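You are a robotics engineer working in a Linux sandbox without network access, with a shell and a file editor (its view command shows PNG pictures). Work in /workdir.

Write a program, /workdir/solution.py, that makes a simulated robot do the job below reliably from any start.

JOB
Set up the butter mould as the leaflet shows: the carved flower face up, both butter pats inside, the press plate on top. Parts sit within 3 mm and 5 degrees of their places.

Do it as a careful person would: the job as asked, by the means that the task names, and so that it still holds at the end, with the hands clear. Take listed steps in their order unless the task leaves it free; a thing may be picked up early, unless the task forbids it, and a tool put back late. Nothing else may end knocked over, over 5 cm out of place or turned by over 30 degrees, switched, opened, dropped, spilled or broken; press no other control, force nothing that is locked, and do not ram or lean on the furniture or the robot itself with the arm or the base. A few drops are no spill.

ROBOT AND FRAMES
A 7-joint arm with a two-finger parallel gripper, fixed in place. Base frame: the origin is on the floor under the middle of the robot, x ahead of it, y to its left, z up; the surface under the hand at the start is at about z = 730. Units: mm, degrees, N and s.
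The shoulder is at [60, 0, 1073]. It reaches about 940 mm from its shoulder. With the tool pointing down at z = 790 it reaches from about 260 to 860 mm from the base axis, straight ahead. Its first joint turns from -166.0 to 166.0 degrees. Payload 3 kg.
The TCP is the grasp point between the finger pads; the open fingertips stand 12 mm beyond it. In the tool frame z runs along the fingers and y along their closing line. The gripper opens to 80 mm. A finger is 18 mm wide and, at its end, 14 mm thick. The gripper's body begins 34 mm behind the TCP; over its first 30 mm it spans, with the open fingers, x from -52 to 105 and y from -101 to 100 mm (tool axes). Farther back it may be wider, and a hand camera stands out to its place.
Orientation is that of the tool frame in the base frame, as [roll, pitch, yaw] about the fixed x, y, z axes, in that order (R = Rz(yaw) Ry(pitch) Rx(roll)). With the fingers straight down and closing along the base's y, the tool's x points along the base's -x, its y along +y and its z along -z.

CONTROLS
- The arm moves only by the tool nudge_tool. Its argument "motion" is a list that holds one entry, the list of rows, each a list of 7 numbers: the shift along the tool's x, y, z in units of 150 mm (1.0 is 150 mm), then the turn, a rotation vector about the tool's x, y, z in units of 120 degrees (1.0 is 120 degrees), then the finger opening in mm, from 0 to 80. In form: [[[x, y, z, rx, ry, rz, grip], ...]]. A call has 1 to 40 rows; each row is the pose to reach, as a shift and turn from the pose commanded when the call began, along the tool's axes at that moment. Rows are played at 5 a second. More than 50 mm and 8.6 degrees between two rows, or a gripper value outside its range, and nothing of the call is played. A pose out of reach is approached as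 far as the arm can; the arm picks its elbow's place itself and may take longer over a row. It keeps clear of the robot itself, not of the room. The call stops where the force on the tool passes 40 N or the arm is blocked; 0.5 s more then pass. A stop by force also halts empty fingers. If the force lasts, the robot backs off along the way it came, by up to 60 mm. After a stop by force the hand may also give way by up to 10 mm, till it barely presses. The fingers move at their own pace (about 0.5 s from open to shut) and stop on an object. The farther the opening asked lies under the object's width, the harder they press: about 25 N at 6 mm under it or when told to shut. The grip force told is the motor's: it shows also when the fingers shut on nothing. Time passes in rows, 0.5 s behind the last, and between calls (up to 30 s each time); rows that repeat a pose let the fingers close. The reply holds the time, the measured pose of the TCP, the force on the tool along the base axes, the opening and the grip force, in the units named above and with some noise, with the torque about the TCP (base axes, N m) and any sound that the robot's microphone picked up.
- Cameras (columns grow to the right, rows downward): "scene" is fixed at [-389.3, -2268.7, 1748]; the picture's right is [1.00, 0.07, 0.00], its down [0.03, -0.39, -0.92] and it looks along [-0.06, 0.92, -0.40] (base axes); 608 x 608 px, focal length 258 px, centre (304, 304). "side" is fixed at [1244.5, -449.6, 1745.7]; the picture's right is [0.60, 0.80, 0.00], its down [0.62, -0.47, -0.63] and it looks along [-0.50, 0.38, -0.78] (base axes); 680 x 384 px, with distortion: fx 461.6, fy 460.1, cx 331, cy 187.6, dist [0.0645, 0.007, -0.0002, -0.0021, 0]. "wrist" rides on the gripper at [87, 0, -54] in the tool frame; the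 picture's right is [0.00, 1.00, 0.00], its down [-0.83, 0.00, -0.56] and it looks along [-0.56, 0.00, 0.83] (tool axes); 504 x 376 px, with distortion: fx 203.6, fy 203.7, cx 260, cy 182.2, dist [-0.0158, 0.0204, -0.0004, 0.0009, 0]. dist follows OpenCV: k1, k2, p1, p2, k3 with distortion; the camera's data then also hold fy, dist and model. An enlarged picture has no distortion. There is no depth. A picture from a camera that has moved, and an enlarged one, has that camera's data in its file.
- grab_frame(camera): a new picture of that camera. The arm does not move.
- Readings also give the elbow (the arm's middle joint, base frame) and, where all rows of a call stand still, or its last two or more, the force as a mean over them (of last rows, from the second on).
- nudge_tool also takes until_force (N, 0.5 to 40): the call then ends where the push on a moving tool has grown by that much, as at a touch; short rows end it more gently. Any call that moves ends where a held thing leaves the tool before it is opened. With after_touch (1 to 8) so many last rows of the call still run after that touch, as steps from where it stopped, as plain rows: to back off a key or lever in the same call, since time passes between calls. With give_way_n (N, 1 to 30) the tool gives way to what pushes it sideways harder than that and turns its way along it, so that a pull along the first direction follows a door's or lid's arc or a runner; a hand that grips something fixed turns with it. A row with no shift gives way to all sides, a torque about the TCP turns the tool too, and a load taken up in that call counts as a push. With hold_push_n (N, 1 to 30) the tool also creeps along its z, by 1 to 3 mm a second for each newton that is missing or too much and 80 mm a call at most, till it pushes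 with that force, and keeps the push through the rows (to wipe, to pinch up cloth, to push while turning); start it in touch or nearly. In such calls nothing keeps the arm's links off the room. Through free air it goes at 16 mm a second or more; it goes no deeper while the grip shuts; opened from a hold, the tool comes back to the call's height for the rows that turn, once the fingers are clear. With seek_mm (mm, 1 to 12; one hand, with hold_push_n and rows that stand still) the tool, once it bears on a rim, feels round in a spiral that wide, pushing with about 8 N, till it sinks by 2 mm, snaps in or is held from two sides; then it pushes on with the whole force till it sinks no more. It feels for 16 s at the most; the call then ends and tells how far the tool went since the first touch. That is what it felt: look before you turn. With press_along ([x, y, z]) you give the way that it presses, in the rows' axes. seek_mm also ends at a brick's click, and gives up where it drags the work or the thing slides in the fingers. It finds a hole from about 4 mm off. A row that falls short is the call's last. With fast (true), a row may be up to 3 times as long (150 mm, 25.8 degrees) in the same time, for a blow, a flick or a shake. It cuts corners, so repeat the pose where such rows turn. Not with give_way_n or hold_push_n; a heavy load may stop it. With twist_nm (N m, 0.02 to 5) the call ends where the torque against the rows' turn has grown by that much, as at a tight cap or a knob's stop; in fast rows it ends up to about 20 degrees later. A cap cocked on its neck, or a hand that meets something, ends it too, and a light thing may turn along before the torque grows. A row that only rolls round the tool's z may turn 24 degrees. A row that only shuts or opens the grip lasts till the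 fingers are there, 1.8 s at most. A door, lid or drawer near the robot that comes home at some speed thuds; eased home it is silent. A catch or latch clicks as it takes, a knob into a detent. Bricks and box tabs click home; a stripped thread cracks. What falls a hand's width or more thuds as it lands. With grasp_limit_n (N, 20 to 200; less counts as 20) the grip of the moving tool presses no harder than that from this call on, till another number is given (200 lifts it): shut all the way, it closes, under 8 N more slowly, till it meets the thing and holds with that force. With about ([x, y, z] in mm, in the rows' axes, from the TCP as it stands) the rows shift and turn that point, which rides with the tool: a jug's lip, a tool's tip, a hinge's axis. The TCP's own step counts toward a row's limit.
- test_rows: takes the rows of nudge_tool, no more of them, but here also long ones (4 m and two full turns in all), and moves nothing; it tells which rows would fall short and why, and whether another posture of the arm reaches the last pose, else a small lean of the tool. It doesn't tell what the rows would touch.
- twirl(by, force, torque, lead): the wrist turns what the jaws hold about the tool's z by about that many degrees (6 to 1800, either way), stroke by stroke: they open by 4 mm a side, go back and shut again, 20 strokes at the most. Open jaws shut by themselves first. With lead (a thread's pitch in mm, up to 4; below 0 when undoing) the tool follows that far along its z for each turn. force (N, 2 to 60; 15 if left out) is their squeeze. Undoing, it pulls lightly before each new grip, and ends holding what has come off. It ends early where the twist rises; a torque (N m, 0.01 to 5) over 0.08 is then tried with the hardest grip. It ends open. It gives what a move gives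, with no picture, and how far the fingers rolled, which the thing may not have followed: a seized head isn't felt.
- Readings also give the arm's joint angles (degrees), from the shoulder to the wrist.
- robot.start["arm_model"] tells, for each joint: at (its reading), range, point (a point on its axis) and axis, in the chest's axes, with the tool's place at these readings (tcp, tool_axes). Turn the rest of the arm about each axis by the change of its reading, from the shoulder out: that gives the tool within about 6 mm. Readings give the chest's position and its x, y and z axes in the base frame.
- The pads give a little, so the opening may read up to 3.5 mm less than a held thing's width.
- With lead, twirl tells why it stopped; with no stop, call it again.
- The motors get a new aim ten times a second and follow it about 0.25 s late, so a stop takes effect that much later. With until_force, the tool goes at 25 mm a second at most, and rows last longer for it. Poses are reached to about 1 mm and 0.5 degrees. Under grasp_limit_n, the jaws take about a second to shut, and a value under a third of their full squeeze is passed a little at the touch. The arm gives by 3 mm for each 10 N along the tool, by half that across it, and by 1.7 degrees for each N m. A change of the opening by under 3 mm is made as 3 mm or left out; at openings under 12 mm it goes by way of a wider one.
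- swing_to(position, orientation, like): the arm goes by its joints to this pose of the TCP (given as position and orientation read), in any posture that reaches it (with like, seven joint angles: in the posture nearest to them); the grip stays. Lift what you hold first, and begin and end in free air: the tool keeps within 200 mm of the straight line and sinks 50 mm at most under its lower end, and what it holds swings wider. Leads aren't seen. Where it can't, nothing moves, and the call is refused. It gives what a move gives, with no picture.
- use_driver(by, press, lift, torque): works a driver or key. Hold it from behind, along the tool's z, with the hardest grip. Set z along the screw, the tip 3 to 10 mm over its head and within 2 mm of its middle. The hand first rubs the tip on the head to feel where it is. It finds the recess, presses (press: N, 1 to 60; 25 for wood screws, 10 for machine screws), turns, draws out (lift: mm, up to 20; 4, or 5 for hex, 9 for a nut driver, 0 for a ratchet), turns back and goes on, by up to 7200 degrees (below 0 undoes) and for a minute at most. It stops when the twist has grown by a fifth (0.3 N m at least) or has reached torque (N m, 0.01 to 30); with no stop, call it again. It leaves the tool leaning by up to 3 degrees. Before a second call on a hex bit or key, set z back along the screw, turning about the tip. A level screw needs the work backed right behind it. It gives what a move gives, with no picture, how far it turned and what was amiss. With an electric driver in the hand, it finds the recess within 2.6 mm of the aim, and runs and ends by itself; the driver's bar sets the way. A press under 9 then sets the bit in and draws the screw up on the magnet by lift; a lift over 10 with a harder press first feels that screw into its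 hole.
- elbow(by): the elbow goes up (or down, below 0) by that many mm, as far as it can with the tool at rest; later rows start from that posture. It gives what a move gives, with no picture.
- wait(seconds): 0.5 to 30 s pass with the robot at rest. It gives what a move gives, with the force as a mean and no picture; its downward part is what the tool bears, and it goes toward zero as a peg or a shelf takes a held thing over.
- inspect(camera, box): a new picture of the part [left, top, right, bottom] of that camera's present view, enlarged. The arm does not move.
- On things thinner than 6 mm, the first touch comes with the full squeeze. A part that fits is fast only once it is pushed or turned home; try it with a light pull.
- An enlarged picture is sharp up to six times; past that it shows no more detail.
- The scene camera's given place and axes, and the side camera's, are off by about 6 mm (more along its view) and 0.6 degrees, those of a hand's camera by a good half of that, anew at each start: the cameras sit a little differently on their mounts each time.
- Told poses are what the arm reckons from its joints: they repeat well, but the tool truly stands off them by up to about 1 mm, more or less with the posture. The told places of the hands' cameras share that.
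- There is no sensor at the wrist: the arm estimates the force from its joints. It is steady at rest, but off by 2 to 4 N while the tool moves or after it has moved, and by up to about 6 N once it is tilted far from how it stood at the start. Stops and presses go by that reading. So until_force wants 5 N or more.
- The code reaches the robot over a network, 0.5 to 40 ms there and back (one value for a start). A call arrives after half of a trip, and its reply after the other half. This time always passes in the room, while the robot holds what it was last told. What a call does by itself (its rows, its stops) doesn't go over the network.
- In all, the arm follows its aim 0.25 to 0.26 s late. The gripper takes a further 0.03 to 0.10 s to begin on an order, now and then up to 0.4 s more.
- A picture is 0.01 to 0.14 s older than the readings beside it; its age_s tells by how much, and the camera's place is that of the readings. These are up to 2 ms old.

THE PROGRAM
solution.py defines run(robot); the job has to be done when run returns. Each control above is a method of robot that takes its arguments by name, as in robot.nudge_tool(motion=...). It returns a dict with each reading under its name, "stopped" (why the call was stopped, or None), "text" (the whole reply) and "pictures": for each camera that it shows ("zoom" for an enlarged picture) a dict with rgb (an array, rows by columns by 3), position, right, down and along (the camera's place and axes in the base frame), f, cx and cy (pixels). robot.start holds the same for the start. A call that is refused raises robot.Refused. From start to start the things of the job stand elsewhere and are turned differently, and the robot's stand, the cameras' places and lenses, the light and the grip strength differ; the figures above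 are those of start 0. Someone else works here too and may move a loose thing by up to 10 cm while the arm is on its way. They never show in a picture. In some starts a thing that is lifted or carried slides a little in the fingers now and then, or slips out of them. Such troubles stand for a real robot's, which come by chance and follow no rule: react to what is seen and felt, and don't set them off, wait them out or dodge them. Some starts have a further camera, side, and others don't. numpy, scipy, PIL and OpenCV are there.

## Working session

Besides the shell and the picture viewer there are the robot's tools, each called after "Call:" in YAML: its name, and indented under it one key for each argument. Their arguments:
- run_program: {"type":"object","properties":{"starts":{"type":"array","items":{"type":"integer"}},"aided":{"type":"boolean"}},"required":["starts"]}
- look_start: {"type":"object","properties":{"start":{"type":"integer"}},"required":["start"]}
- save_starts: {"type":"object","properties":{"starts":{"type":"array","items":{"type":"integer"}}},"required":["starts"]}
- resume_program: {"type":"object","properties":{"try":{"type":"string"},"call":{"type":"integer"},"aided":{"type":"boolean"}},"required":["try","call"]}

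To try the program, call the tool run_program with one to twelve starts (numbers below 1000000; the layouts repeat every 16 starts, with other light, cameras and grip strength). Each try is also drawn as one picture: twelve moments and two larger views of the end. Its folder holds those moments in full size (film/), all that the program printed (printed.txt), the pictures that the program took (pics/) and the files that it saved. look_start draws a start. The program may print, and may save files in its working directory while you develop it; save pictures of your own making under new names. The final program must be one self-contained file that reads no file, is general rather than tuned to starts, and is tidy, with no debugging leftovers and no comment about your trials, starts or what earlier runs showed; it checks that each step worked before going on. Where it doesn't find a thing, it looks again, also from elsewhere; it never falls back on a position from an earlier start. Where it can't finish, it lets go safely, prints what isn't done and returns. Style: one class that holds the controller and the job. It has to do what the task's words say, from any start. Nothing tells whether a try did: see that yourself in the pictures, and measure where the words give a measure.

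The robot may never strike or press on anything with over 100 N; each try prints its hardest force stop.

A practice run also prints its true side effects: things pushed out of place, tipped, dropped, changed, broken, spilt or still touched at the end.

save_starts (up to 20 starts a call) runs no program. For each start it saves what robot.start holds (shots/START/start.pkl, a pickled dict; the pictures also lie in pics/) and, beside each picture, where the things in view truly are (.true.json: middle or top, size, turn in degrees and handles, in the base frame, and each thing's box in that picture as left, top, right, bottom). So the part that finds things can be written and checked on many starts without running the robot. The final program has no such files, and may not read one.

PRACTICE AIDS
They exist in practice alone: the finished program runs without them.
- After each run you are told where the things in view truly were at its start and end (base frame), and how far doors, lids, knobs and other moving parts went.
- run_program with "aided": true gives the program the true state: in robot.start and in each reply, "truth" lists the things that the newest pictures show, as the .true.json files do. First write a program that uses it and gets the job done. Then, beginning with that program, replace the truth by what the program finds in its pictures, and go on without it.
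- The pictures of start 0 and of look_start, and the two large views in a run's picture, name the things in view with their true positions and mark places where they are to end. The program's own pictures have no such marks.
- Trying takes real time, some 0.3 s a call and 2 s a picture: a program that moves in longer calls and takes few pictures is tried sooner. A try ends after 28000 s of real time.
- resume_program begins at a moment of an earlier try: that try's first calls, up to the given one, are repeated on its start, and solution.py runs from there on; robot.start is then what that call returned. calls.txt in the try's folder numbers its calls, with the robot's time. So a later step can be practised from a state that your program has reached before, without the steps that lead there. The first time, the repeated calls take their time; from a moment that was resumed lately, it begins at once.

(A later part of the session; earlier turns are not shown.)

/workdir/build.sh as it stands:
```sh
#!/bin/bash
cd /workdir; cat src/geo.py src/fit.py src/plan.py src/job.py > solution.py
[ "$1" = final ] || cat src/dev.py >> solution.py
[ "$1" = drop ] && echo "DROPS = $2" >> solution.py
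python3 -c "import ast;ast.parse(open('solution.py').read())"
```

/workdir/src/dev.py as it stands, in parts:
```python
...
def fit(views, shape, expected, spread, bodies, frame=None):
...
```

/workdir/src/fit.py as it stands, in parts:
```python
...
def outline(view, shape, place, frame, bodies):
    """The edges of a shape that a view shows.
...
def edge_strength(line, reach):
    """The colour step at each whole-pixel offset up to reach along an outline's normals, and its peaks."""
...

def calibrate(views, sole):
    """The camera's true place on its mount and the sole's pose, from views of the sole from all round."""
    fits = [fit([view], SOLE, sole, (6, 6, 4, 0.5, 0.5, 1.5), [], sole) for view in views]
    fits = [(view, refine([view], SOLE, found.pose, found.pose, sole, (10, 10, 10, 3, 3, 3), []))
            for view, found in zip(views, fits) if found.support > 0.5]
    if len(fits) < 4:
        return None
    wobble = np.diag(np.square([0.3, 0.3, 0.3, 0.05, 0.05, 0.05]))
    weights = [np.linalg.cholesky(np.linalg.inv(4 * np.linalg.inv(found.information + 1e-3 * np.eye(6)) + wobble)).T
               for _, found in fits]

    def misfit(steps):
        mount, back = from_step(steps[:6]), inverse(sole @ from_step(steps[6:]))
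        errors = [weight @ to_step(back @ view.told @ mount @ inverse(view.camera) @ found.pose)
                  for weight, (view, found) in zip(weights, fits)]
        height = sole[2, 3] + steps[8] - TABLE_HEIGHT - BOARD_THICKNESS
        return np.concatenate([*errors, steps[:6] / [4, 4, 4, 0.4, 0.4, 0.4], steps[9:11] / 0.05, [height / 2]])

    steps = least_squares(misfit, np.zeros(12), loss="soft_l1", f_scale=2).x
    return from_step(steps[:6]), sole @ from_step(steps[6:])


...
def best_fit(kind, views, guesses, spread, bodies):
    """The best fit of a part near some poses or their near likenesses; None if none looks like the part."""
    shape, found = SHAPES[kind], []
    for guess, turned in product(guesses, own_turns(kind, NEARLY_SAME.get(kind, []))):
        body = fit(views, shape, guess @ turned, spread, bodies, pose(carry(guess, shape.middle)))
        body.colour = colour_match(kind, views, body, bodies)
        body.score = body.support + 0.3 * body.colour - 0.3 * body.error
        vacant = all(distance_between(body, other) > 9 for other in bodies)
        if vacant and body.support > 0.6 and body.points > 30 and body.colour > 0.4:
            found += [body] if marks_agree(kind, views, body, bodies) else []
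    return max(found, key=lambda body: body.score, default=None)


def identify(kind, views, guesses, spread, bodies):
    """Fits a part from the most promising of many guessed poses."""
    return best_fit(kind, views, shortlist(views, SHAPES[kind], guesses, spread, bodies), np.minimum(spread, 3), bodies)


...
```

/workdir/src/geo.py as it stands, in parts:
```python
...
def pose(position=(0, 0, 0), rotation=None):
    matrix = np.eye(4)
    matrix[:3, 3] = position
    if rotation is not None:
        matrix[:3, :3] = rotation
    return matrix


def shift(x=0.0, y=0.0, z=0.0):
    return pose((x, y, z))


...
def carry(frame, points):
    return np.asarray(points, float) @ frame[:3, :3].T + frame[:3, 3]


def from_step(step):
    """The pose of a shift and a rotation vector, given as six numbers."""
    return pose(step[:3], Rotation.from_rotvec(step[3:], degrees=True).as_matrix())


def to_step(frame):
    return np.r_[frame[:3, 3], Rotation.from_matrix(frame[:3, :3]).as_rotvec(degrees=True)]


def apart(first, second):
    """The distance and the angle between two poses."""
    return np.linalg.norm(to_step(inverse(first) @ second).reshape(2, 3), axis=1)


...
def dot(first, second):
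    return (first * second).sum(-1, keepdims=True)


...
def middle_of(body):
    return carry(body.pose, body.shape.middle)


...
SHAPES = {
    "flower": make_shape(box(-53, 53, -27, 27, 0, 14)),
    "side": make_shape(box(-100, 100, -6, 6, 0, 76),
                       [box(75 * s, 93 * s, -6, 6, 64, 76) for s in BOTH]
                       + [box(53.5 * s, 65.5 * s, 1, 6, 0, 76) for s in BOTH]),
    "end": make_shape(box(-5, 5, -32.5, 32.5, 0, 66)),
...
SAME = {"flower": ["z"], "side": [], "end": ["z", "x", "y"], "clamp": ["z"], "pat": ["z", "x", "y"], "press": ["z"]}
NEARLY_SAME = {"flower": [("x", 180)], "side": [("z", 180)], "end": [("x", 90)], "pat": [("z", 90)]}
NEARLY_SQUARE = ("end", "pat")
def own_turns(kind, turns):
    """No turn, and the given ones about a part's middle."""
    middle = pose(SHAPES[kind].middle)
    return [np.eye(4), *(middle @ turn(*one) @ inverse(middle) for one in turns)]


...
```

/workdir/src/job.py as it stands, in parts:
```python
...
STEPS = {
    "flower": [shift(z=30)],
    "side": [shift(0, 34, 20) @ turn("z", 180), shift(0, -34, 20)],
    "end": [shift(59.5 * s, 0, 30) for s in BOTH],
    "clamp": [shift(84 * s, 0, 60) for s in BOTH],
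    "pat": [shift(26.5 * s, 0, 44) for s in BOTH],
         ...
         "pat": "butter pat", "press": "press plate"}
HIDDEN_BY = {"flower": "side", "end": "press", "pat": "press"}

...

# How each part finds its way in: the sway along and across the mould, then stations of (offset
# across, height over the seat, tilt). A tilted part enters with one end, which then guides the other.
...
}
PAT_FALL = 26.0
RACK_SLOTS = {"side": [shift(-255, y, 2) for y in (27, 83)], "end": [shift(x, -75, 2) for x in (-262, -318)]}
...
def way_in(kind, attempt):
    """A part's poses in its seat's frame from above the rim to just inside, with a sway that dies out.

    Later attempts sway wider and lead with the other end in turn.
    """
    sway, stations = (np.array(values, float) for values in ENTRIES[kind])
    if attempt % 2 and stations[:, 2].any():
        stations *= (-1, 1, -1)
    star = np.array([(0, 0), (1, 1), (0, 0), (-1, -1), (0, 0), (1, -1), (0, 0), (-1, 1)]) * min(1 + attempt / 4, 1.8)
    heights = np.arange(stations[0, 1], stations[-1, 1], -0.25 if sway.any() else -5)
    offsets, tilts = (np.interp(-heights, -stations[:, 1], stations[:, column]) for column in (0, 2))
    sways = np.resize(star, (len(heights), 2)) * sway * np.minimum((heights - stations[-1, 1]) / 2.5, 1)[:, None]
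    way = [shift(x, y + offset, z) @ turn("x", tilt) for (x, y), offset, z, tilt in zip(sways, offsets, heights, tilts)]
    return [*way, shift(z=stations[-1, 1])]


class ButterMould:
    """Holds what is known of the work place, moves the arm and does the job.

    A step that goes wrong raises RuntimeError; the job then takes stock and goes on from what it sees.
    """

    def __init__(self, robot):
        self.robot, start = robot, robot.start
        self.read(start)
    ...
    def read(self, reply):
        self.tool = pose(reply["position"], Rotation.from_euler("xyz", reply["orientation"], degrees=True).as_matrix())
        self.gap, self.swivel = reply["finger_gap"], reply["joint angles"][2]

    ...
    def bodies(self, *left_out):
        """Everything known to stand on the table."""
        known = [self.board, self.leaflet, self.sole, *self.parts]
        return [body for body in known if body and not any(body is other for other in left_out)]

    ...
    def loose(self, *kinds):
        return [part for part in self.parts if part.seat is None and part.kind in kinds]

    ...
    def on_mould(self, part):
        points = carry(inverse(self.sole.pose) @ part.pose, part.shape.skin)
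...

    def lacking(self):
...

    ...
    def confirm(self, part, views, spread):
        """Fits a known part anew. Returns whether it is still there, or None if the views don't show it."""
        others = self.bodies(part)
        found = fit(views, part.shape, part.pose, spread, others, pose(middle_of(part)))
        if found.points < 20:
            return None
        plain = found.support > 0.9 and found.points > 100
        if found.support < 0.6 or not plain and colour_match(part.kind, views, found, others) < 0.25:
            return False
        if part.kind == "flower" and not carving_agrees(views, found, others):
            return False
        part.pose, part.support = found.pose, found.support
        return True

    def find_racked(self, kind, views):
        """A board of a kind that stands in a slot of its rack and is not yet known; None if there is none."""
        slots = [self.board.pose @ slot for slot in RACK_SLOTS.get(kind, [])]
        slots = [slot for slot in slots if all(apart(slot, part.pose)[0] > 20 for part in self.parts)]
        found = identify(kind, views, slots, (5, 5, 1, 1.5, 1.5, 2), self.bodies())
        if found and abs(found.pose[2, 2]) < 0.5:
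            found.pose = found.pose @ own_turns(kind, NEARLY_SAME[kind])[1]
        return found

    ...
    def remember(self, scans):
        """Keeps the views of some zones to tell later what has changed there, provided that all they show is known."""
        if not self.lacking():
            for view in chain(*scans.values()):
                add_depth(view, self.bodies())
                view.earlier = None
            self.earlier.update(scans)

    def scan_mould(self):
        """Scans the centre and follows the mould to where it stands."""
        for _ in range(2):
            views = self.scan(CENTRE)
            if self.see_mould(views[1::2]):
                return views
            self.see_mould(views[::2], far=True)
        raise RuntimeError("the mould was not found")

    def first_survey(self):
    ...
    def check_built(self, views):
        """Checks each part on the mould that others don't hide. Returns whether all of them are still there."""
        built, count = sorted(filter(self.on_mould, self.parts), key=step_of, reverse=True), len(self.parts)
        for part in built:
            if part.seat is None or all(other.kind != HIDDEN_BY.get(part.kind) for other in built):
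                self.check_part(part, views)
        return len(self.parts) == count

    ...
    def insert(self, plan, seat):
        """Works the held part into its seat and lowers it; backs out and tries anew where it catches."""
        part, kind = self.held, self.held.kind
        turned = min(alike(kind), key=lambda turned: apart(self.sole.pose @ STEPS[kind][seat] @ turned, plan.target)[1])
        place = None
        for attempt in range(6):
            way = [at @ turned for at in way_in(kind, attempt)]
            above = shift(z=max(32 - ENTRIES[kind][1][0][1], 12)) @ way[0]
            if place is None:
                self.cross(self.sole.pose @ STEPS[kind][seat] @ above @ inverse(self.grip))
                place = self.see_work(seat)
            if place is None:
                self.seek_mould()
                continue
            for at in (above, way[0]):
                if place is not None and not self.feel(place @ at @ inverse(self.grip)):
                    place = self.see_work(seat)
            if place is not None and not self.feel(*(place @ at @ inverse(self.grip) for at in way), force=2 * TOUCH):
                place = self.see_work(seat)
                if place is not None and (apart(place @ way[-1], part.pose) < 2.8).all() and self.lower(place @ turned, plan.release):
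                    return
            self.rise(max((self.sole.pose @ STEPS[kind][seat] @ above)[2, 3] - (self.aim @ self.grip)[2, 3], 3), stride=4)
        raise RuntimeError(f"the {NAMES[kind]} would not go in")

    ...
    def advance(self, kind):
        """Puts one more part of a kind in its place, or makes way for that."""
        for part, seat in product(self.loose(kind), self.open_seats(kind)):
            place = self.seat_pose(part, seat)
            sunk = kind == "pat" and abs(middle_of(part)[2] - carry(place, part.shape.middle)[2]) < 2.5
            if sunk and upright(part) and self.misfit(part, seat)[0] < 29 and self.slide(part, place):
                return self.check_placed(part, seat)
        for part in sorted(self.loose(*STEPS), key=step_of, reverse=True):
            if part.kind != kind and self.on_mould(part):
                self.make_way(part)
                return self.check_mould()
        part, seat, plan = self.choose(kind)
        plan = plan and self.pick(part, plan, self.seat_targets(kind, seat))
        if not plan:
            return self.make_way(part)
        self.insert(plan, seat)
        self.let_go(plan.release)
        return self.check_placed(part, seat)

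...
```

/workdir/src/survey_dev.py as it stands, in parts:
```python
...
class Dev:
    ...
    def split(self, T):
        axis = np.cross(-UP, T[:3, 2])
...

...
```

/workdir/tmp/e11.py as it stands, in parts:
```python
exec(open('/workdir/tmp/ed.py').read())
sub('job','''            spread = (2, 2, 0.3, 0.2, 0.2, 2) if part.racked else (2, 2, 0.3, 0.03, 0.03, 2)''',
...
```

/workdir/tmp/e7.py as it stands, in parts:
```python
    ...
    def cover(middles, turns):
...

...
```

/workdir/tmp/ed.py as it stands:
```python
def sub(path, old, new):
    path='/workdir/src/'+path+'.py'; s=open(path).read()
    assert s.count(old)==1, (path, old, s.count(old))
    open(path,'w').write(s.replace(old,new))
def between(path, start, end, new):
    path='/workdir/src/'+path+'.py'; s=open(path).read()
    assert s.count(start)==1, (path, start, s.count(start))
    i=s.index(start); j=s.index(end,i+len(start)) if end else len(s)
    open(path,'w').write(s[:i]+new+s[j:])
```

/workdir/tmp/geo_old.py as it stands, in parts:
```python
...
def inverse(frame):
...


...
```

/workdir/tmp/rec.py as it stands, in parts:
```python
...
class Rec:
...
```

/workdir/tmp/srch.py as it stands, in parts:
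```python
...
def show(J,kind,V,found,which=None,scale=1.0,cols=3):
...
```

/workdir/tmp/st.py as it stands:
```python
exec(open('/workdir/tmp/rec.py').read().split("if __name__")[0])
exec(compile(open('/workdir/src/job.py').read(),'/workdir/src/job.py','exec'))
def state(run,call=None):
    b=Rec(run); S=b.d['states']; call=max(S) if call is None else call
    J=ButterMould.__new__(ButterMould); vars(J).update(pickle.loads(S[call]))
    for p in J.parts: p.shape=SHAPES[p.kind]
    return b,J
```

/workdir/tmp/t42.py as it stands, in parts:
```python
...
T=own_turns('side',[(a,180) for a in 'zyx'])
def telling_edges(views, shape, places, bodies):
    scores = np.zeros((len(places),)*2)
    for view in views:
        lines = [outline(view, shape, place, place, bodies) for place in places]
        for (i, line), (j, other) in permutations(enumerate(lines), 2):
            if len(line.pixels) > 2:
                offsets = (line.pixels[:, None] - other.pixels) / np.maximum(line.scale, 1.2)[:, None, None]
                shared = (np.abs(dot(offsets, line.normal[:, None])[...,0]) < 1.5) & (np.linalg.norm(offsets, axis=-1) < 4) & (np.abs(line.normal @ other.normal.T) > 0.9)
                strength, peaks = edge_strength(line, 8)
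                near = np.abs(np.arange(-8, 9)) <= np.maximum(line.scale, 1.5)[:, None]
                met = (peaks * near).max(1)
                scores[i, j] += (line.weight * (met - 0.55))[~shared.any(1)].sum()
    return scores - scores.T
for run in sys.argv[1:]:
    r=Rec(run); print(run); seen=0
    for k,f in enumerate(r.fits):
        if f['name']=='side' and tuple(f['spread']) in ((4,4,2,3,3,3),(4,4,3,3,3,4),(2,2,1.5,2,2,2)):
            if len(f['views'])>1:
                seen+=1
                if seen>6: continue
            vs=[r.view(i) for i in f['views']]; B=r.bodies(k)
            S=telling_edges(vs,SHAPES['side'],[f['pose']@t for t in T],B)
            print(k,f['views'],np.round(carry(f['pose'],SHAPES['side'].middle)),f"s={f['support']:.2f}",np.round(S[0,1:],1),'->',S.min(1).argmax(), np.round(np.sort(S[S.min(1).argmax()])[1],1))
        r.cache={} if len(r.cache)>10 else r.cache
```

```bash
cd /workdir; export OMP_NUM_THREADS=1; n=490; sed -n "$((n-22)),$((n))p" runs/027_start22/log.txt | cut -c1-175; python3 tmp/rec.py 027_start19 2 v74 o224 v75 o227
```

```text
< see_work seat [  0. -34.  20.  -0.  -0.  -0.] grip [   8.22   -0.08   60.03  -25.57    0.   -177.72]
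    play 4 u [  8.04 -35.79  95.94] err [-0.14 -0.79  0.13] gap=12.1 g=20.4 F=[2.5, 1.9, -0.3] str=488 J=[10, 26, 7, 122, 26, 29, -98] 
      fit#208 side v [63] [ -2.85 -34.99  36.74   0.38   1.28  -0.26] d [-2.68  0.22  0.82 -0.05  1.27  0.14] s=0.83 e=0.31 n=51
      fit#209 side v [63] [  0.51 -35.25  31.53   0.4   -1.48  -0.4 ] d [ 0.69 -0.06 -4.39 -0.02 -1.49  0.01] s=0.86 e=0.31 n=50
      fit#210 mould v [63] d [-0.09  0.06  0.01 -0.04  0.02 -0.  ] s=0.99 e=0.18 n=149
< see_work seat [  0. -34.  20.   0.   0.  -0.] grip [   9.57   -0.37   59.44  -23.61    0.1  -178.12]
    play 20 u [  8.23 -35.31  92.99] err [ 0.71 -1.21 -2.58] gap=12.1 g=20.6 F=[2.9, -2.2, 3.5] str=490 J=[10, 27, 6, 122, 24, 29, -95] 
    play 20 u [  7.53 -34.11  92.79] err [-3.56 -0.07 -6.4 ] gap=12.1 g=20.6 F=[-1.6, 0.2, 1.2] str=492 J=[10, 27, 6, 122, 24, 30, -95] stopped in row 13: the force on the too
    play 5 [  7.73 -34.32 111.29] err [0.23 0.2  0.1 ] gap=12.1 g=20.1 F=[-0.5, 1.1, -3.9] str=490 J=[10, 25, 6, 122, 23, 32, -94] 
    play 1 u [  9.12 -36.73 111.09] err [-0.35 -0.14  0.46] gap=12.1 g=20.5 F=[0.6, 1.0, -1.7] str=487 J=[10, 24, 6, 122, 23, 32, -95] 
      fit#211 side v [64] [ -1.16 -36.27  50.45  -0.02  -1.34   0.03] d [-0.73  0.15 -1.19  0.04 -1.32  0.05] s=0.74 e=0.41 n=54
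      fit#212 side v [64] [ -1.93 -36.38  49.9   -0.04  -1.95   0.01] d [-1.5   0.04 -1.75  0.02 -1.92  0.03] s=0.77 e=0.30 n=56
      fit#213 mould v [64] d [-0.07 -0.28 -0.12 -0.02  0.01  0.09] s=0.89 e=0.27 n=98
< see_work seat [  0. -34.  20.  -0.  -0.  -0.] grip [  11.7    -0.48   60.38  -25.67    0.05 -177.89]
    play 3 u [ 12.36 -36.33  97.03] err [ 0.45 -0.65 -0.81] gap=12.1 g=20.9 F=[2.9, -2.1, 1.0] str=487 J=[8, 26, 8, 123, 26, 29, -98] 
      fit#214 side v [65] [  0.37 -35.56  36.5    0.29  -0.53  -0.37] d [ 0.1  -0.13 -0.23 -0.05 -0.91 -0.09] s=0.75 e=0.30 n=53
      fit#215 side v [65] [  1.5  -35.49  34.76   0.36  -1.67  -0.38] d [ 1.24 -0.06 -1.96  0.03 -2.04 -0.09] s=0.74 e=0.37 n=52
      fit#216 mould v [65] d [ 0.01  0.16 -0.01 -0.04  0.02 -0.05] s=0.94 e=0.20 n=98
< see_work seat [ -0. -34.  20.  -0.   0.   0.] grip [  12.56   -0.38   60.41  -27.06    0.1  -177.59]
    play 20 u [ 10.57 -35.49  92.91] err [ 0.32 -1.05 -1.4 ] gap=12.1 g=20.3 F=[1.8, -2.5, -0.1] str=489 J=[7, 27, 9, 122, 27, 29, -98] 
    play 20 u [ 11.18 -34.5   92.81] err [-2.89  0.31 -5.54] gap=12.1 g=20.4 F=[-1.4, 1.3, -0.1] str=491 J=[7, 27, 9, 122, 26, 30, -98] stopped in row 8: the force on the tool
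    play 5 [ 11.27 -34.31 112.21] err [ 0.17 -0.2   0.2 ] gap=12.1 g=20.3 F=[1.0, -1.8, -2.1] str=489 J=[7, 24, 8, 122, 26, 32, -97] 
! insert: RuntimeError('the side board would not go in')
```

View /workdir/tmp/a.png

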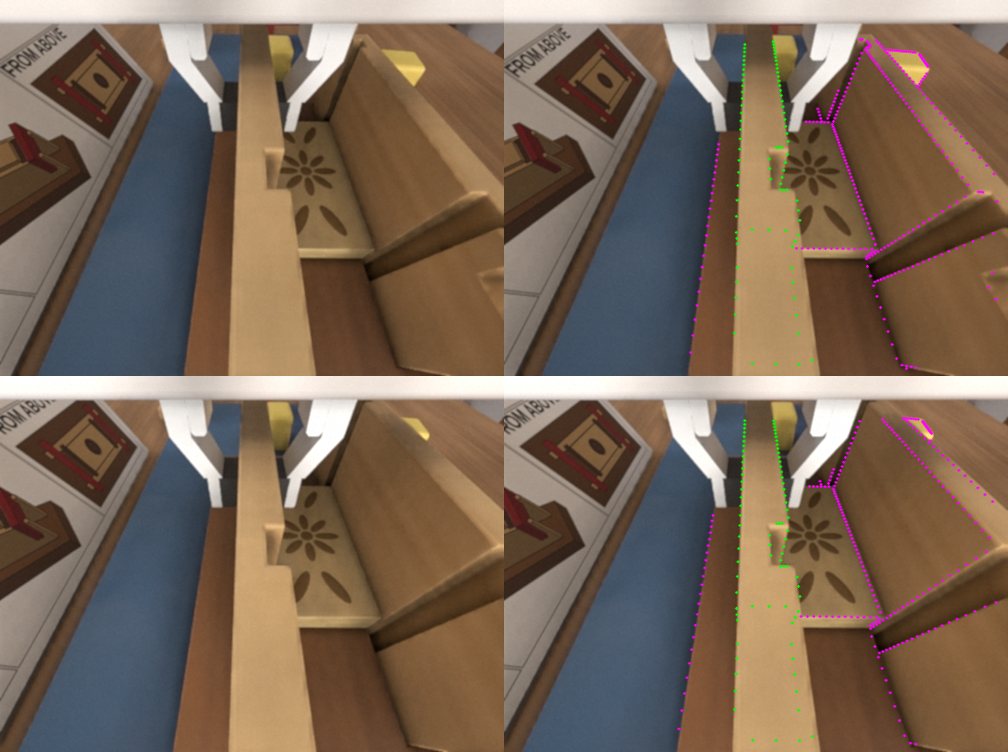

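```bash
cd /workdir; export OMP_NUM_THREADS=1; n=$(grep -n "mould was not found" runs/027_start17/log.txt | head -1 | cut -d: -f1); sed -n "1,${n}p" runs/027_start17/log.txt | grep -v "^    play" | tail -22 | cut -c1-150; grep -c . runs/027_start17/log.txt
```

```text
> survey  t=270 call=139 cpu=106
      fit#126 mould v [43, 45, 47] d [-0.01  0.01  0.55 -0.07 -0.04 -0.  ] s=0.58 e=0.44 n=1331
      fit#127 mould v [43, 45, 47] d [-0.01  0.01  0.55 -0.07 -0.04  0.  ] s=0.58 e=0.44 n=1331
      fit#128 mould v [42, 44, 46] d [ 0.02 -0.04  0.76 -0.04 -0.01 -0.  ] s=0.60 e=0.53 n=1331
      fit#129 mould v [42, 44, 46] d [ 0.03  0.02  0.69 -0.06 -0.02 -0.01] s=0.60 e=0.53 n=1331
      fit#130 mould v [42, 44, 46] d [ 0.02 -0.04  0.13 -0.23 -0.15 -0.03] s=0.60 e=0.53 n=1331
      fit#131 mould v [42, 44, 46] d [-0.43 -0.01  1.45 -0.14  0.08  0.12] s=0.60 e=0.52 n=1339
      fit#132 mould v [42, 44, 46] d [ 0.23 -0.03  0.6  -0.15  0.1   0.04] s=0.60 e=0.52 n=1331
      fit#133 mould v [42] d [-0.49 -0.39  0.81  0.03  0.1   0.09] s=0.58 e=0.56 n=441
      fit#134 mould v [44] d [ 0.05 -0.    0.18 -0.06  0.05  0.01] s=0.59 e=0.47 n=491
      fit#135 mould v [46] d [ 0.08 -0.03 -0.75 -0.21 -0.06 -0.02] s=0.68 e=0.53 n=399
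      fit#136 mould v [49, 51, 53] d [-0.04 -0.04  0.59 -0.08 -0.06 -0.03] s=0.59 e=0.43 n=1340
      fit#137 mould v [49, 51, 53] d [-0.04 -0.03  0.59 -0.08 -0.06 -0.03] s=0.59 e=0.43 n=1341
      fit#138 mould v [48, 50, 52] d [-0.02 -0.15  0.71 -0.06 -0.03 -0.02] s=0.61 e=0.52 n=1331
      fit#139 mould v [48, 50, 52] d [-0.01 -0.07  0.66 -0.07 -0.04 -0.05] s=0.61 e=0.53 n=1341
      fit#140 mould v [48, 50, 52] d [-3.53 -0.03  1.09 -0.2  -0.23 -0.78] s=0.52 e=0.62 n=1317
      fit#141 mould v [48, 50, 52] d [-0.12 -0.42  0.45 -0.27 -0.03 -0.18] s=0.61 e=0.53 n=1337
      fit#142 mould v [48, 50, 52] d [-0.66 -0.41  0.44 -0.15  0.19  0.28] s=0.61 e=0.52 n=1348
      fit#143 mould v [48] d [-0.13 -0.06  0.15  0.02  0.05  0.  ] s=0.54 e=0.55 n=455
      fit#144 mould v [50] d [-0.11 -0.06  0.35 -0.04  0.09 -0.  ] s=0.61 e=0.48 n=491
      fit#145 mould v [52] d [ 0.11 -0.15 -0.6  -0.22 -0.02  0.03] s=0.69 e=0.54 n=399
! survey: RuntimeError('the mould was not found')
837
```

```bash
cd /workdir; export OMP_NUM_THREADS=1; python3 tmp/rec.py 027_start17 3 v43 v45 v47 126
```

```text
(no output)
```

View /workdir/tmp/a.png

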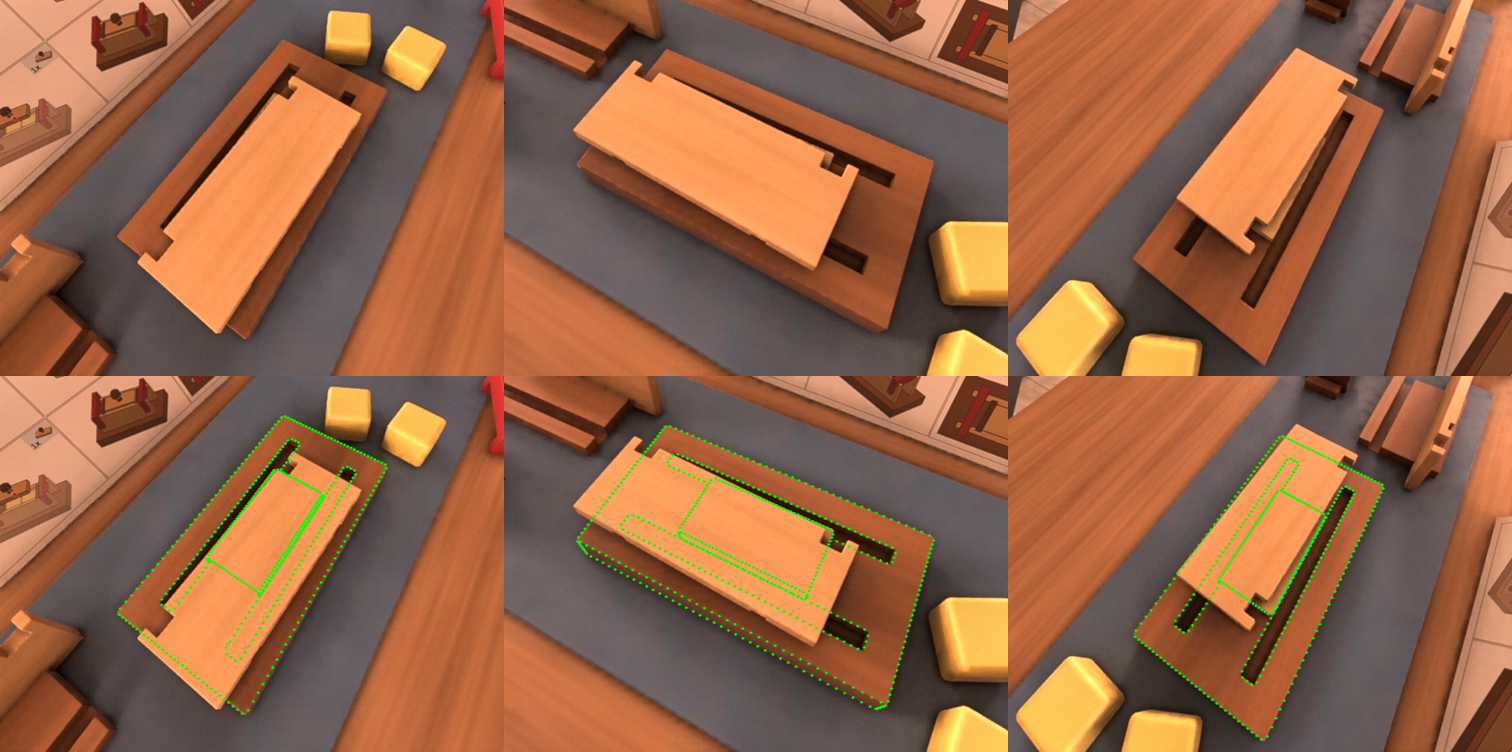

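```bash
cd /workdir; cp -r src old/src_027; cat > tmp/e1.py <<'E'
exec(open('/workdir/tmp/ed.py').read())
sub('geo','NEARLY_SAME = {"flower": [("x", 180)], "side": [("z", 180)], "end": [("x", 90)], "pat": [("z", 90)]}',
 'NEARLY_SAME = {"flower": [("x", 180)], "end": [("x", 90)], "pat": [("z", 90)]}')
sub('fit','''def calibrate(views, sole):''','''def telling_edges(views, shape, places, bodies):
    """For each pair of poses, how much better the views bear out the edges that only the first of them has."""
    scores = np.zeros((len(places), len(places)))
    for view in views:
        lines = [outline(view, shape, place, place, bodies) for place in places]
        for (i, line), (j, other) in permutations(enumerate(lines), 2):
            if len(line.pixels) > 2:
                scale = np.maximum(line.scale, 1.3)[:, None]
                ways = (line.pixels[:, None] - other.pixels) / scale[..., None]
                shared = (np.abs(dot(ways, line.normal[:, None])[..., 0]) < 1.5) & (np.linalg.norm(ways, axis=-1) < 4)
                shared &= np.abs(line.normal @ other.normal.T) > 0.9
                met = (edge_strength(line, 8)[1] * (np.abs(np.arange(-8, 9)) <= scale)).max(1)
                scores[i, j] += (line.weight * (met - 0.55))[~shared.any(1)].sum()
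    return scores - scores.T


def fit_part(kind, views, expected, spread, bodies):
    """Fits a part near a pose. A side board is also turned the way that its notches and grooves show."""
    shape, frame = SHAPES[kind], pose(carry(expected, SHAPES[kind].middle))
    found = fit(views, shape, expected, spread, bodies, frame)
    if kind == "side":
        places = [found.pose @ turned for turned in own_turns(kind, [(axis, 180) for axis in "xyz"])]
        leads = telling_edges(views, shape, places, bodies).min(1)
        if leads[0] < -1:
            found = fit(views, shape, places[leads.argmax()], spread, bodies, frame)
    return found


def calibrate(views, sole):''')
sub('fit','''    shape, found = SHAPES[kind], []
    for guess, turned in product(guesses, own_turns(kind, NEARLY_SAME.get(kind, []))):
        body = fit(views, shape, guess @ turned, spread, bodies, pose(carry(guess, shape.middle)))
''','''    found = []
    for guess, turned in product(guesses, own_turns(kind, NEARLY_SAME.get(kind, []))):
        body = fit_part(kind, views, guess @ turned, spread, bodies)
''')
sub('job','''        found = fit(views, part.shape, part.pose, spread, others, pose(middle_of(part)))
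        if found.points < 20:
            return None
        plain = found.support > 0.9 and found.points > 100''','''        found = fit_part(part.kind, views, part.pose, spread, others)
        if found.points < 20:
            return None
        plain = found.support > 0.9 and found.points > 60''')
sub('job','''        if found and abs(found.pose[2, 2]) < 0.5:''','''        if found and kind == "end" and abs(found.pose[2, 2]) < 0.5:''')
sub('job','''HIDDEN_BY = {"flower": "side", "end": "press", "pat": "press"}''','''COVERED_BY = {"flower": "side", "side": "clamp", "end": "press", "pat": "press"}''')
sub('job','''HIDDEN_BY.get''','''COVERED_BY.get''')
sub('job','''that others don't hide.''','''that others don't cover.''')
between('job','# How each part finds its way in','PAT_FALL =','''# How each part finds its way in: the sway along and across the mould, then stations over the seat as (along,
# across, height, tilt about x, tilt about y). A tilted part enters with one end, which then guides the other.
ENTRIES = {
    "flower": ((1.2, 1.2), [(0, 0, 9, 0, 0), (0, 0, 3, 0, 0)]),
    "side": ((0, 1.2), [(-3, -2.5, 21, 0, 3), (-3, 0, 17.5, 0, 3), (-3, 0, 11.5, 0, 3), (1.5, 0, 10, 0, 3),
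                        (1.5, 0, 6.5, 0, 0), (0, 0, 5.5, 0, 0)]),
    "end": ((1.5, 0), [(0, -1.5, 73, -6, 0), (0, -1.5, 66, -6, 0), (0, 1.2, 65, -6, 0), (0, 1.2, 60, -2, 0),
                       (0, 0, 57, 0, 0)]),
    "clamp": ((1.5, 0), [(0, 1, 42, -5, 0), (0, 1, 24, -5, 0), (0, -1, 23, -5, 0), (0, -1, 18, 0, 0),
                         (0, 0, 15, 0, 0), (0, 0, 8, 0, 0)]),
    "pat": ((0, 0), [(0, 0, 57, 0, 0), (0, 0, 48, 0, 0)]),
    "press": ((1.5, 1.2), [(0, 0, 14, 0, 0), (0, 0, 4, 0, 0)]),
}
''')
between('job','''    if attempt % 2 and stations''','''class ButterMould''','''    if attempt % 2:
        stations *= (1, -1, 1, -1, 1) if stations[:, 3].any() else (-1, 1, 1, 1, -1)
    star = np.array([(0, 0), (1, 1), (0, 0), (-1, -1), (0, 0), (1, -1), (0, 0), (-1, 1)]) * min(1 + attempt / 4, 1.8)
    top, bottom = stations[[0, -1], 2]
    heights = np.arange(top, bottom, -0.25 if sway.any() else -5)
    steps = np.array([np.interp(-heights, -stations[:, 2], column) for column in stations.T]).T
    steps[:, :2] += np.resize(star, (len(heights), 2)) * sway * np.minimum((heights - bottom) / 2.5, 1)[:, None]
    return [*(from_step(np.r_[step, 0]) for step in steps), shift(z=bottom)]


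''')
sub('job','''            above = shift(z=max(32 - ENTRIES[kind][1][0][1], 12)) @ way[0]''','''            above = shift(z=max(32 - ENTRIES[kind][1][0][2], 15)) @ way[0]''')
sub('job','''        """Scans the centre and follows the mould to where it stands."""''','''        """Scans the centre and follows the mould to where it stands. A part that is lacking may lie over it."""''')
sub('job','''        raise RuntimeError("the mould was not found")
''','''        if not self.lacking():
            raise RuntimeError("the mould was not found")
        return views
''')
sub('job','''        for part in sorted(self.loose(*STEPS), key=step_of, reverse=True):
            if part.kind != kind and self.on_mould(part):
''','''        for part in sorted(filter(self.on_mould, self.parts), key=step_of, reverse=True):
            if part.kind != kind and (part.seat is None or (kind, part.kind) == ("side", "end")):
                part.seat = None
''')
E
python3 tmp/e1.py; grep -n "32 - ENTRIES" src/job.py
```

```text
679:            above = shift(z=max(32 - ENTRIES[kind][1][0][2], 15)) @ way[0]
```

```bash
cd /workdir; export OMP_NUM_THREADS=1; cat > tmp/t43.py <<'E'
exec(open('/workdir/tmp/st.py').read())
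import glob,os,re
for run in sys.argv[1:]:
    r=Rec(run)
    k=[k for k,f in enumerate(r.fits) if f['name']=='side'][0]
    vs=[r.view(i) for i in r.fits[k]['views']]; B=r.bodies(k); board=[b for b in B if b.name=='board'][0].pose
    out=[]; t=time.time()
    for n in range(2):
        slots=[board@s for s in RACK_SLOTS['side']]
        slots=[s for s in slots if all(apart(s,b.pose)[0]>20 for b in B if b.name=='side')]
        f=identify('side',vs,slots,(5,5,1,1.5,1.5,2),B)
        if not f: out.append('None'); break
        S=telling_edges(vs,SHAPES['side'],[f.pose@t for t in own_turns('side',[(a,180) for a in 'xyz'])],B)
        f.name='side'; B.append(f)
        out.append(f"{to_step(inverse(board)@f.pose).round()} s={f.support:.2f} {S[0,1:].round()}")
    old=re.findall(r"\n   side \[(.*?)\]",open(f'/workdir/runs/{run}/log.txt').read())[:2]
    print(run,*out,[round(float(o.split()[-1])) for o in old],f"{time.time()-t:.0f}s")
E
python3 tmp/t43.py $(ls runs | grep "^02[3-5]") 2>&1 | cut -c1-200
```

```text
023_start11 [-256.   27.    2.   -0.   -0.   -0.] s=0.96 [103.  51.  56.] [-256.   83.    2.   -0.   -1.   -0.] s=0.94 [98. 49. 49.] [0, 0] 2s
023_start14 [-254.   27.    3.    0.   -0.   -0.] s=0.97 [107.  45.  63.] [-254.   83.    3.    0.   -0.   -0.] s=0.94 [91. 45. 47.] [0, 0] 2s
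023_start4 [-255.   27.    3.   -0.   -0.   -0.] s=0.96 [109.  44.  65.] [-254.   83.    2.    0.   -0.   -0.] s=0.94 [108.  51.  61.] [0, 0] 2s
023_start8 [-255.   83.    2.   -0.   -0.   -0.] s=0.94 [88. 47. 42.] [-255.   27.    2.   -0.   -0.   -0.] s=0.94 [99. 46. 50.] [0, 0] 2s
023_start9 [-255.   27.    3.   -0.   -0.   -0.] s=0.93 [108.  55.  55.] [-255.   83.    2.   -0.   -0.   -0.] s=0.91 [104.  40.  64.] [0, 0] 2s
024_start10 [-254.   27.    2.   -0.   -0.   -0.] s=0.94 [97. 43. 54.] [-254.   83.    2.   -0.   -0.   -0.] s=0.92 [89. 34. 53.] [0, 0] 2s
024_start14 [-254.   27.    2.    0.   -0.   -0.] s=0.97 [109.  48.  60.] [-254.   83.    2.    0.   -0.   -0.] s=0.95 [93. 49. 45.] [0, 0] 2s
024_start2 [-255.   27.    2.   -0.   -0.   -0.] s=0.95 [102.  50.  53.] [-255.   83.    2.   -0.   -0.   -0.] s=0.93 [112.  51.  62.] [0, 0] 2s
024_start4 [-255.   27.    2.   -0.   -0.    0.] s=0.96 [113.  44.  67.] [-254.   83.    2.    0.   -0.   -0.] s=0.94 [104.  50.  56.] [0, 0] 1s
024_start9 [-254.   27.    3.   -0.   -0.   -0.] s=0.93 [103.  44.  59.] [-254.   83.    2.   -0.   -0.   -0.] s=0.90 [102.  42.  60.] [0, 0] 2s
025_start16 [-254.   26.    3.   -0.   -0.    0.] s=0.88 [90. 41. 48.] [-254.   83.    2.    1.   -0.    0.] s=0.85 [92. 35. 58.] [0, 0] 2s
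025_start17 [-254.   27.    3.    0.   -0.   -0.] s=0.94 [98. 44. 56.] [-254.   83.    2.    1.   -0.   -0.] s=0.92 [88. 40. 48.] [0, 0] 2s
025_start19 [-255.   27.    2.   -0.   -0.    0.] s=0.92 [98. 47. 47.] [-255.   83.    1.    0.   -0.   -0.] s=0.90 [94. 30. 61.] [0, 0] 2s
025_start22 [-255.   83.    2.    0.   -0.   -0.] s=0.94 [89. 40. 48.] [-255.   27.    2.   -0.   -0.    0.] s=0.96 [109.  50.  62.] [0, 0] 2s
```

```bash
cd /workdir; ./build.sh
```

```text
(no output)
```

Call:
run_program:
  starts: [20,21,23,24]

```text
start 20: the program ran to its end; ended at 1337 s after 721 calls; force stops 0; side effects: none; picture: runs/028_start20/film.png
truly, at the start (base frame, mm): carved flower plate middle [850.0, -62.0, 747.0], turned 87.0 degrees; grooved side board middle [787.0, 395.0, 780.0], turned -90.0 degrees; dark end board middle [685.0, 458.0, 775.0], turned -90.0 degrees; red clamp middle [577.0, -64.0, 761.0], turned 129.0 degrees; butter pat middle [686.0, -130.0, 761.0], turned 83.0 degrees; grooved side board middle [843.0, 395.0, 780.0], turned -90.0 degrees; dark end board middle [685.0, 402.0, 775.0], turned -90.0 degrees; red clamp middle [681.0, -249.0, 761.0], turned -167.0 degrees; butter pat middle [755.0, -80.0, 761.0], turned -90.0 degrees; knobbed press plate middle [862.0, -220.0, 767.0], turned -82.0 degrees
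truly, at the end (base frame, mm): grooved side board middle [784.0, 138.0, 798.0], turned 90.0 degrees; dark end board middle [750.0, 197.0, 803.0], turned -90.0 degrees; red clamp middle [750.0, 222.0, 826.0], turned 90.0 degrees; butter pat middle [751.0, 165.0, 805.0], turned 90.0 degrees; grooved side board middle [715.0, 138.0, 798.0], turned -90.0 degrees; dark end board middle [750.0, 79.0, 802.0], turned 90.0 degrees; red clamp middle [750.0, 56.0, 826.0], turned -90.0 degrees; knobbed press plate middle [752.0, 138.0, 853.0], turned -90.0 degrees; butter mould sole middle [749.0, 138.0, 758.0], turned -90.0 degrees; blue work board middle [760.0, 140.0, 743.0], turned -90.0 degrees; butter mould leaflet middle [1023.0, 146.0, 863.0], turned -91.0 degrees
Setback: the butter pat slipped out of the fingers.
Setback: the butter pat slipped out of the fingers.
Setback: the butter pat slipped out of the fingers.
The butter mould is set up.
views 224 cpu 180

start 21: the program ran to its end; ended at 753 s after 438 calls; force stops 1, the hardest at 40 N; side effects: none; picture: runs/028_start21/film.png
truly, at the start (base frame, mm): carved flower plate middle [768.0, -222.0, 747.0], turned 93.0 degrees; grooved side board middle [687.0, 245.0, 780.0], turned -90.0 degrees; dark end board middle [585.0, 308.0, 775.0], turned -90.0 degrees; red clamp middle [567.0, -263.0, 766.0], turned -150.0 degrees; butter pat middle [470.0, -206.0, 751.0], turned -161.0 degrees; grooved side board middle [743.0, 245.0, 780.0], turned -90.0 degrees; dark end board middle [585.0, 252.0, 775.0], turned -90.0 degrees; red clamp middle [648.0, -298.0, 766.0], turned -32.0 degrees; butter pat middle [646.0, -188.0, 761.0], turned -4.0 degrees; knobbed press plate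 middle [787.0, -364.0, 767.0], turned 15.0 degrees; butter mould sole middle [650.0, -10.0, 758.0], turned -90.0 degrees; blue work board middle [660.0, -10.0, 743.0], turned -90.0 degrees
truly, at the end (base frame, mm): carved flower plate middle [650.0, -10.0, 777.0], turned -90.0 degrees; grooved side board middle [615.0, -9.0, 798.0], turned -90.0 degrees; dark end board middle [649.0, 51.0, 803.0], turned -90.0 degrees; red clamp middle [649.0, -92.0, 826.0], turned -90.0 degrees; butter pat middle [650.0, -35.0, 805.0], turned -90.0 degrees; grooved side board middle [684.0, -9.0, 798.0], turned 90.0 degrees; dark end board middle [649.0, -69.0, 803.0], turned -90.0 degrees; red clamp middle [649.0, 74.0, 826.0], turned -90.0 degrees; butter pat middle [649.0, 15.0, 805.0], turned -90.0 degrees; knobbed press plate middle [649.0, -8.0, 853.0], turned 90.0 degrees; butter mould sole middle [650.0, -10.0, 758.0], turned -90.0 degrees; blue work board middle [660.0, -10.0, 743.0], turned -90.0 degrees; butter mould leaflet middle [930.0, -43.0, 863.0], turned -92.0 degrees
The butter mould is set up.
views 132 cpu 100

start 23: the program ran to its end; ended at 775 s after 464 calls; force stops 0; side effects: none; picture: runs/028_start23/film.png
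truly, at the start (base frame, mm): carved flower plate middle [755.0, -39.0, 747.0], turned -180.0 degrees; grooved side board middle [687.0, 395.0, 780.0], turned -90.0 degrees; dark end board middle [585.0, 458.0, 775.0], turned -90.0 degrees; red clamp middle [510.0, -124.0, 761.0], turned -120.0 degrees; butter pat middle [483.0, -38.0, 751.0], turned -139.0 degrees; grooved side board middle [743.0, 395.0, 780.0], turned -90.0 degrees; dark end board middle [585.0, 402.0, 775.0], turned -90.0 degrees; red clamp middle [578.0, -244.0, 761.0], turned -139.0 degrees; butter pat middle [615.0, -158.0, 761.0], turned -84.0 degrees; knobbed press plate middle [736.0, -222.0, 767.0], turned 171.0 degrees; butter mould sole middle [650.0, 140.0, 758.0], turned -90.0 degrees; blue work board middle [660.0, 140.0, 743.0], turned -90.0 degrees
truly, at the end (base frame, mm): carved flower plate middle [650.0, 140.0, 777.0], turned -90.0 degrees; grooved side board middle [685.0, 139.0, 798.0], turned 90.0 degrees; dark end board middle [650.0, 80.0, 803.0], turned -90.0 degrees; red clamp middle [651.0, 222.0, 826.0], turned -90.0 degrees; butter pat middle [649.0, 112.0, 805.0], turned -89.0 degrees; grooved side board middle [616.0, 139.0, 798.0], turned -90.0 degrees; dark end board middle [650.0, 199.0, 803.0], turned -90.0 degrees; red clamp middle [651.0, 57.0, 826.0], turned -90.0 degrees; butter pat middle [651.0, 167.0, 805.0], turned -90.0 degrees; knobbed press plate middle [652.0, 140.0, 853.0], turned -90.0 degrees; butter mould sole middle [650.0, 140.0, 758.0], turned -90.0 degrees; blue work board middle [660.0, 140.0, 743.0], turned -90.0 degrees; butter mould leaflet middle [937.0, 135.0, 863.0], turned -90.0 degrees
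Setback: the butter pat does not sit in its place.
The butter mould is set up.
views 144 cpu 98

start 24: the program ran to its end; ended at 919 s after 491 calls; force stops 0; side effects: none; picture: runs/028_start24/film.png
truly, at the start (base frame, mm): carved flower plate middle [647.0, 470.0, 747.0], turned -45.0 degrees; grooved side board middle [277.0, 765.0, 780.0], turned -45.0 degrees; dark end board middle [161.0, 738.0, 775.0], turned -45.0 degrees; red clamp middle [608.0, 311.0, 766.0], turned -45.0 degrees; butter pat middle [443.0, 311.0, 751.0], turned 175.0 degrees; grooved side board middle [317.0, 805.0, 780.0], turned -45.0 degrees; dark end board middle [200.0, 698.0, 775.0], turned -45.0 degrees; red clamp middle [662.0, 249.0, 761.0], turned 96.0 degrees; butter pat middle [590.0, 407.0, 761.0], turned -45.0 degrees; knobbed press plate middle [780.0, 407.0, 767.0], turned -74.0 degrees; butter mould sole middle [431.0, 559.0, 758.0], turned -45.0 degrees; blue work board middle [438.0, 566.0, 743.0], turned -45.0 degrees
truly, at the end (base frame, mm): grooved side board middle [407.0, 535.0, 798.0], turned -45.0 degrees; dark end board middle [388.0, 601.0, 803.0], turned -45.0 degrees; red clamp middle [372.0, 619.0, 826.0], turned -45.0 degrees; butter pat middle [450.0, 542.0, 805.0], turned 135.0 degrees; grooved side board middle [455.0, 584.0, 798.0], turned 135.0 degrees; dark end board middle [472.0, 517.0, 803.0], turned -45.0 degrees; red clamp middle [489.0, 501.0, 826.0], turned 135.0 degrees; butter pat middle [413.0, 579.0, 805.0], turned -45.0 degrees; knobbed press plate middle [432.0, 561.0, 853.0], turned -45.0 degrees; butter mould sole middle [431.0, 559.0, 758.0], turned -45.0 degrees; blue work board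 middle [438.0, 566.0, 743.0], turned -45.0 degrees; butter mould leaflet middle [645.0, 734.0, 863.0], turned -43.0 degrees
truly, parts that move: pink tartlet box lid turns from 90 (shut) to 0 (open) degrees: 0 at the start, 0 to 0 on the way, 0 at the end; pink tartlet box right lid wing turns from 90 (shut) to 0 (open) degrees: 0 at the start, 0 to 0 on the way, 0 at the end; pink tartlet box right front ear turns from 90 (shut) to 0 (open) degrees: -0 at the start, -0 to -0 on the way, -0 at the end
Setback: the clamp slipped out of the fingers.
The butter mould is set up.
views 149 cpu 152
```

```bash
cd /workdir; ls runs/028_start20 runs/028_start20/film | head -40; for s in 20 21 23 24; do echo == $s; grep "misfit" runs/028_start$s/log.txt | tail -9 | cut -c9-40 | tr '\n' ' '; echo; done; grep -n "stopped.*40\|40 N\|passed" runs/028_start21/log.txt | cut -c1-250
```

```text
runs/028_start20:
calls.txt
film
film.png
log.txt
pics
printed.txt
rec.pkl
solution.py

runs/028_start20/film:
00_0s.png
01_36s.png
02_76s.png
03_146s.png
04_214s.png
05_309s.png
06_486s.png
07_670s.png
08_876s.png
09_1022s.png
10_1195s.png
11_1337s.png
== 20
 pat [1.03 0.94]  pat [1.47 1.95]  clamp [0.79 1.71]  clamp [1.31 1.81]  end [1.68 1.71]  end [1.84 0.75]  press [2.26 1.37]  clamp [0.78 1.26]  clamp [1.03 0.34] 
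== 21
 pat [0.76 1.18]  pat [2.09 0.99]  clamp [1.04 0.45]  clamp [0.39 1.04]  end [1.86 0.35]  end [1.51 1.  ]  press [1.35 0.76]  clamp [0.66 0.39]  clamp [0.21 1.02] 
== 23
 pat [1.68 0.72]  pat [1.69 0.56]  clamp [1.49 0.77]  clamp [0.53 0.81]  end [2.01 1.29]  end [3.38 2.04]  press [2.08 0.87]  clamp [1.86 0.82]  clamp [0.93 0.81] 
== 24
 pat [1.1  2.39]  pat [1.24 1.46]  clamp [1.12 1.57]  clamp [0.7  0.85]  end [1.05 1.99]  end [1.05 1.17]  press [1.85 0.85]  clamp [0.99 0.35]  clamp [0.67 0.93] 
198:    play 1 u [-41.2   -0.86  49.45] err [ 0.22  0.41 -3.34] gap=53.4 g=33.9 F=[0.9, 1.3, 2.0] str=508 J=[-14, 35, 17, 117, -18, 30, -75] stopped in row 2: the force on the tool passed its limit at 
```

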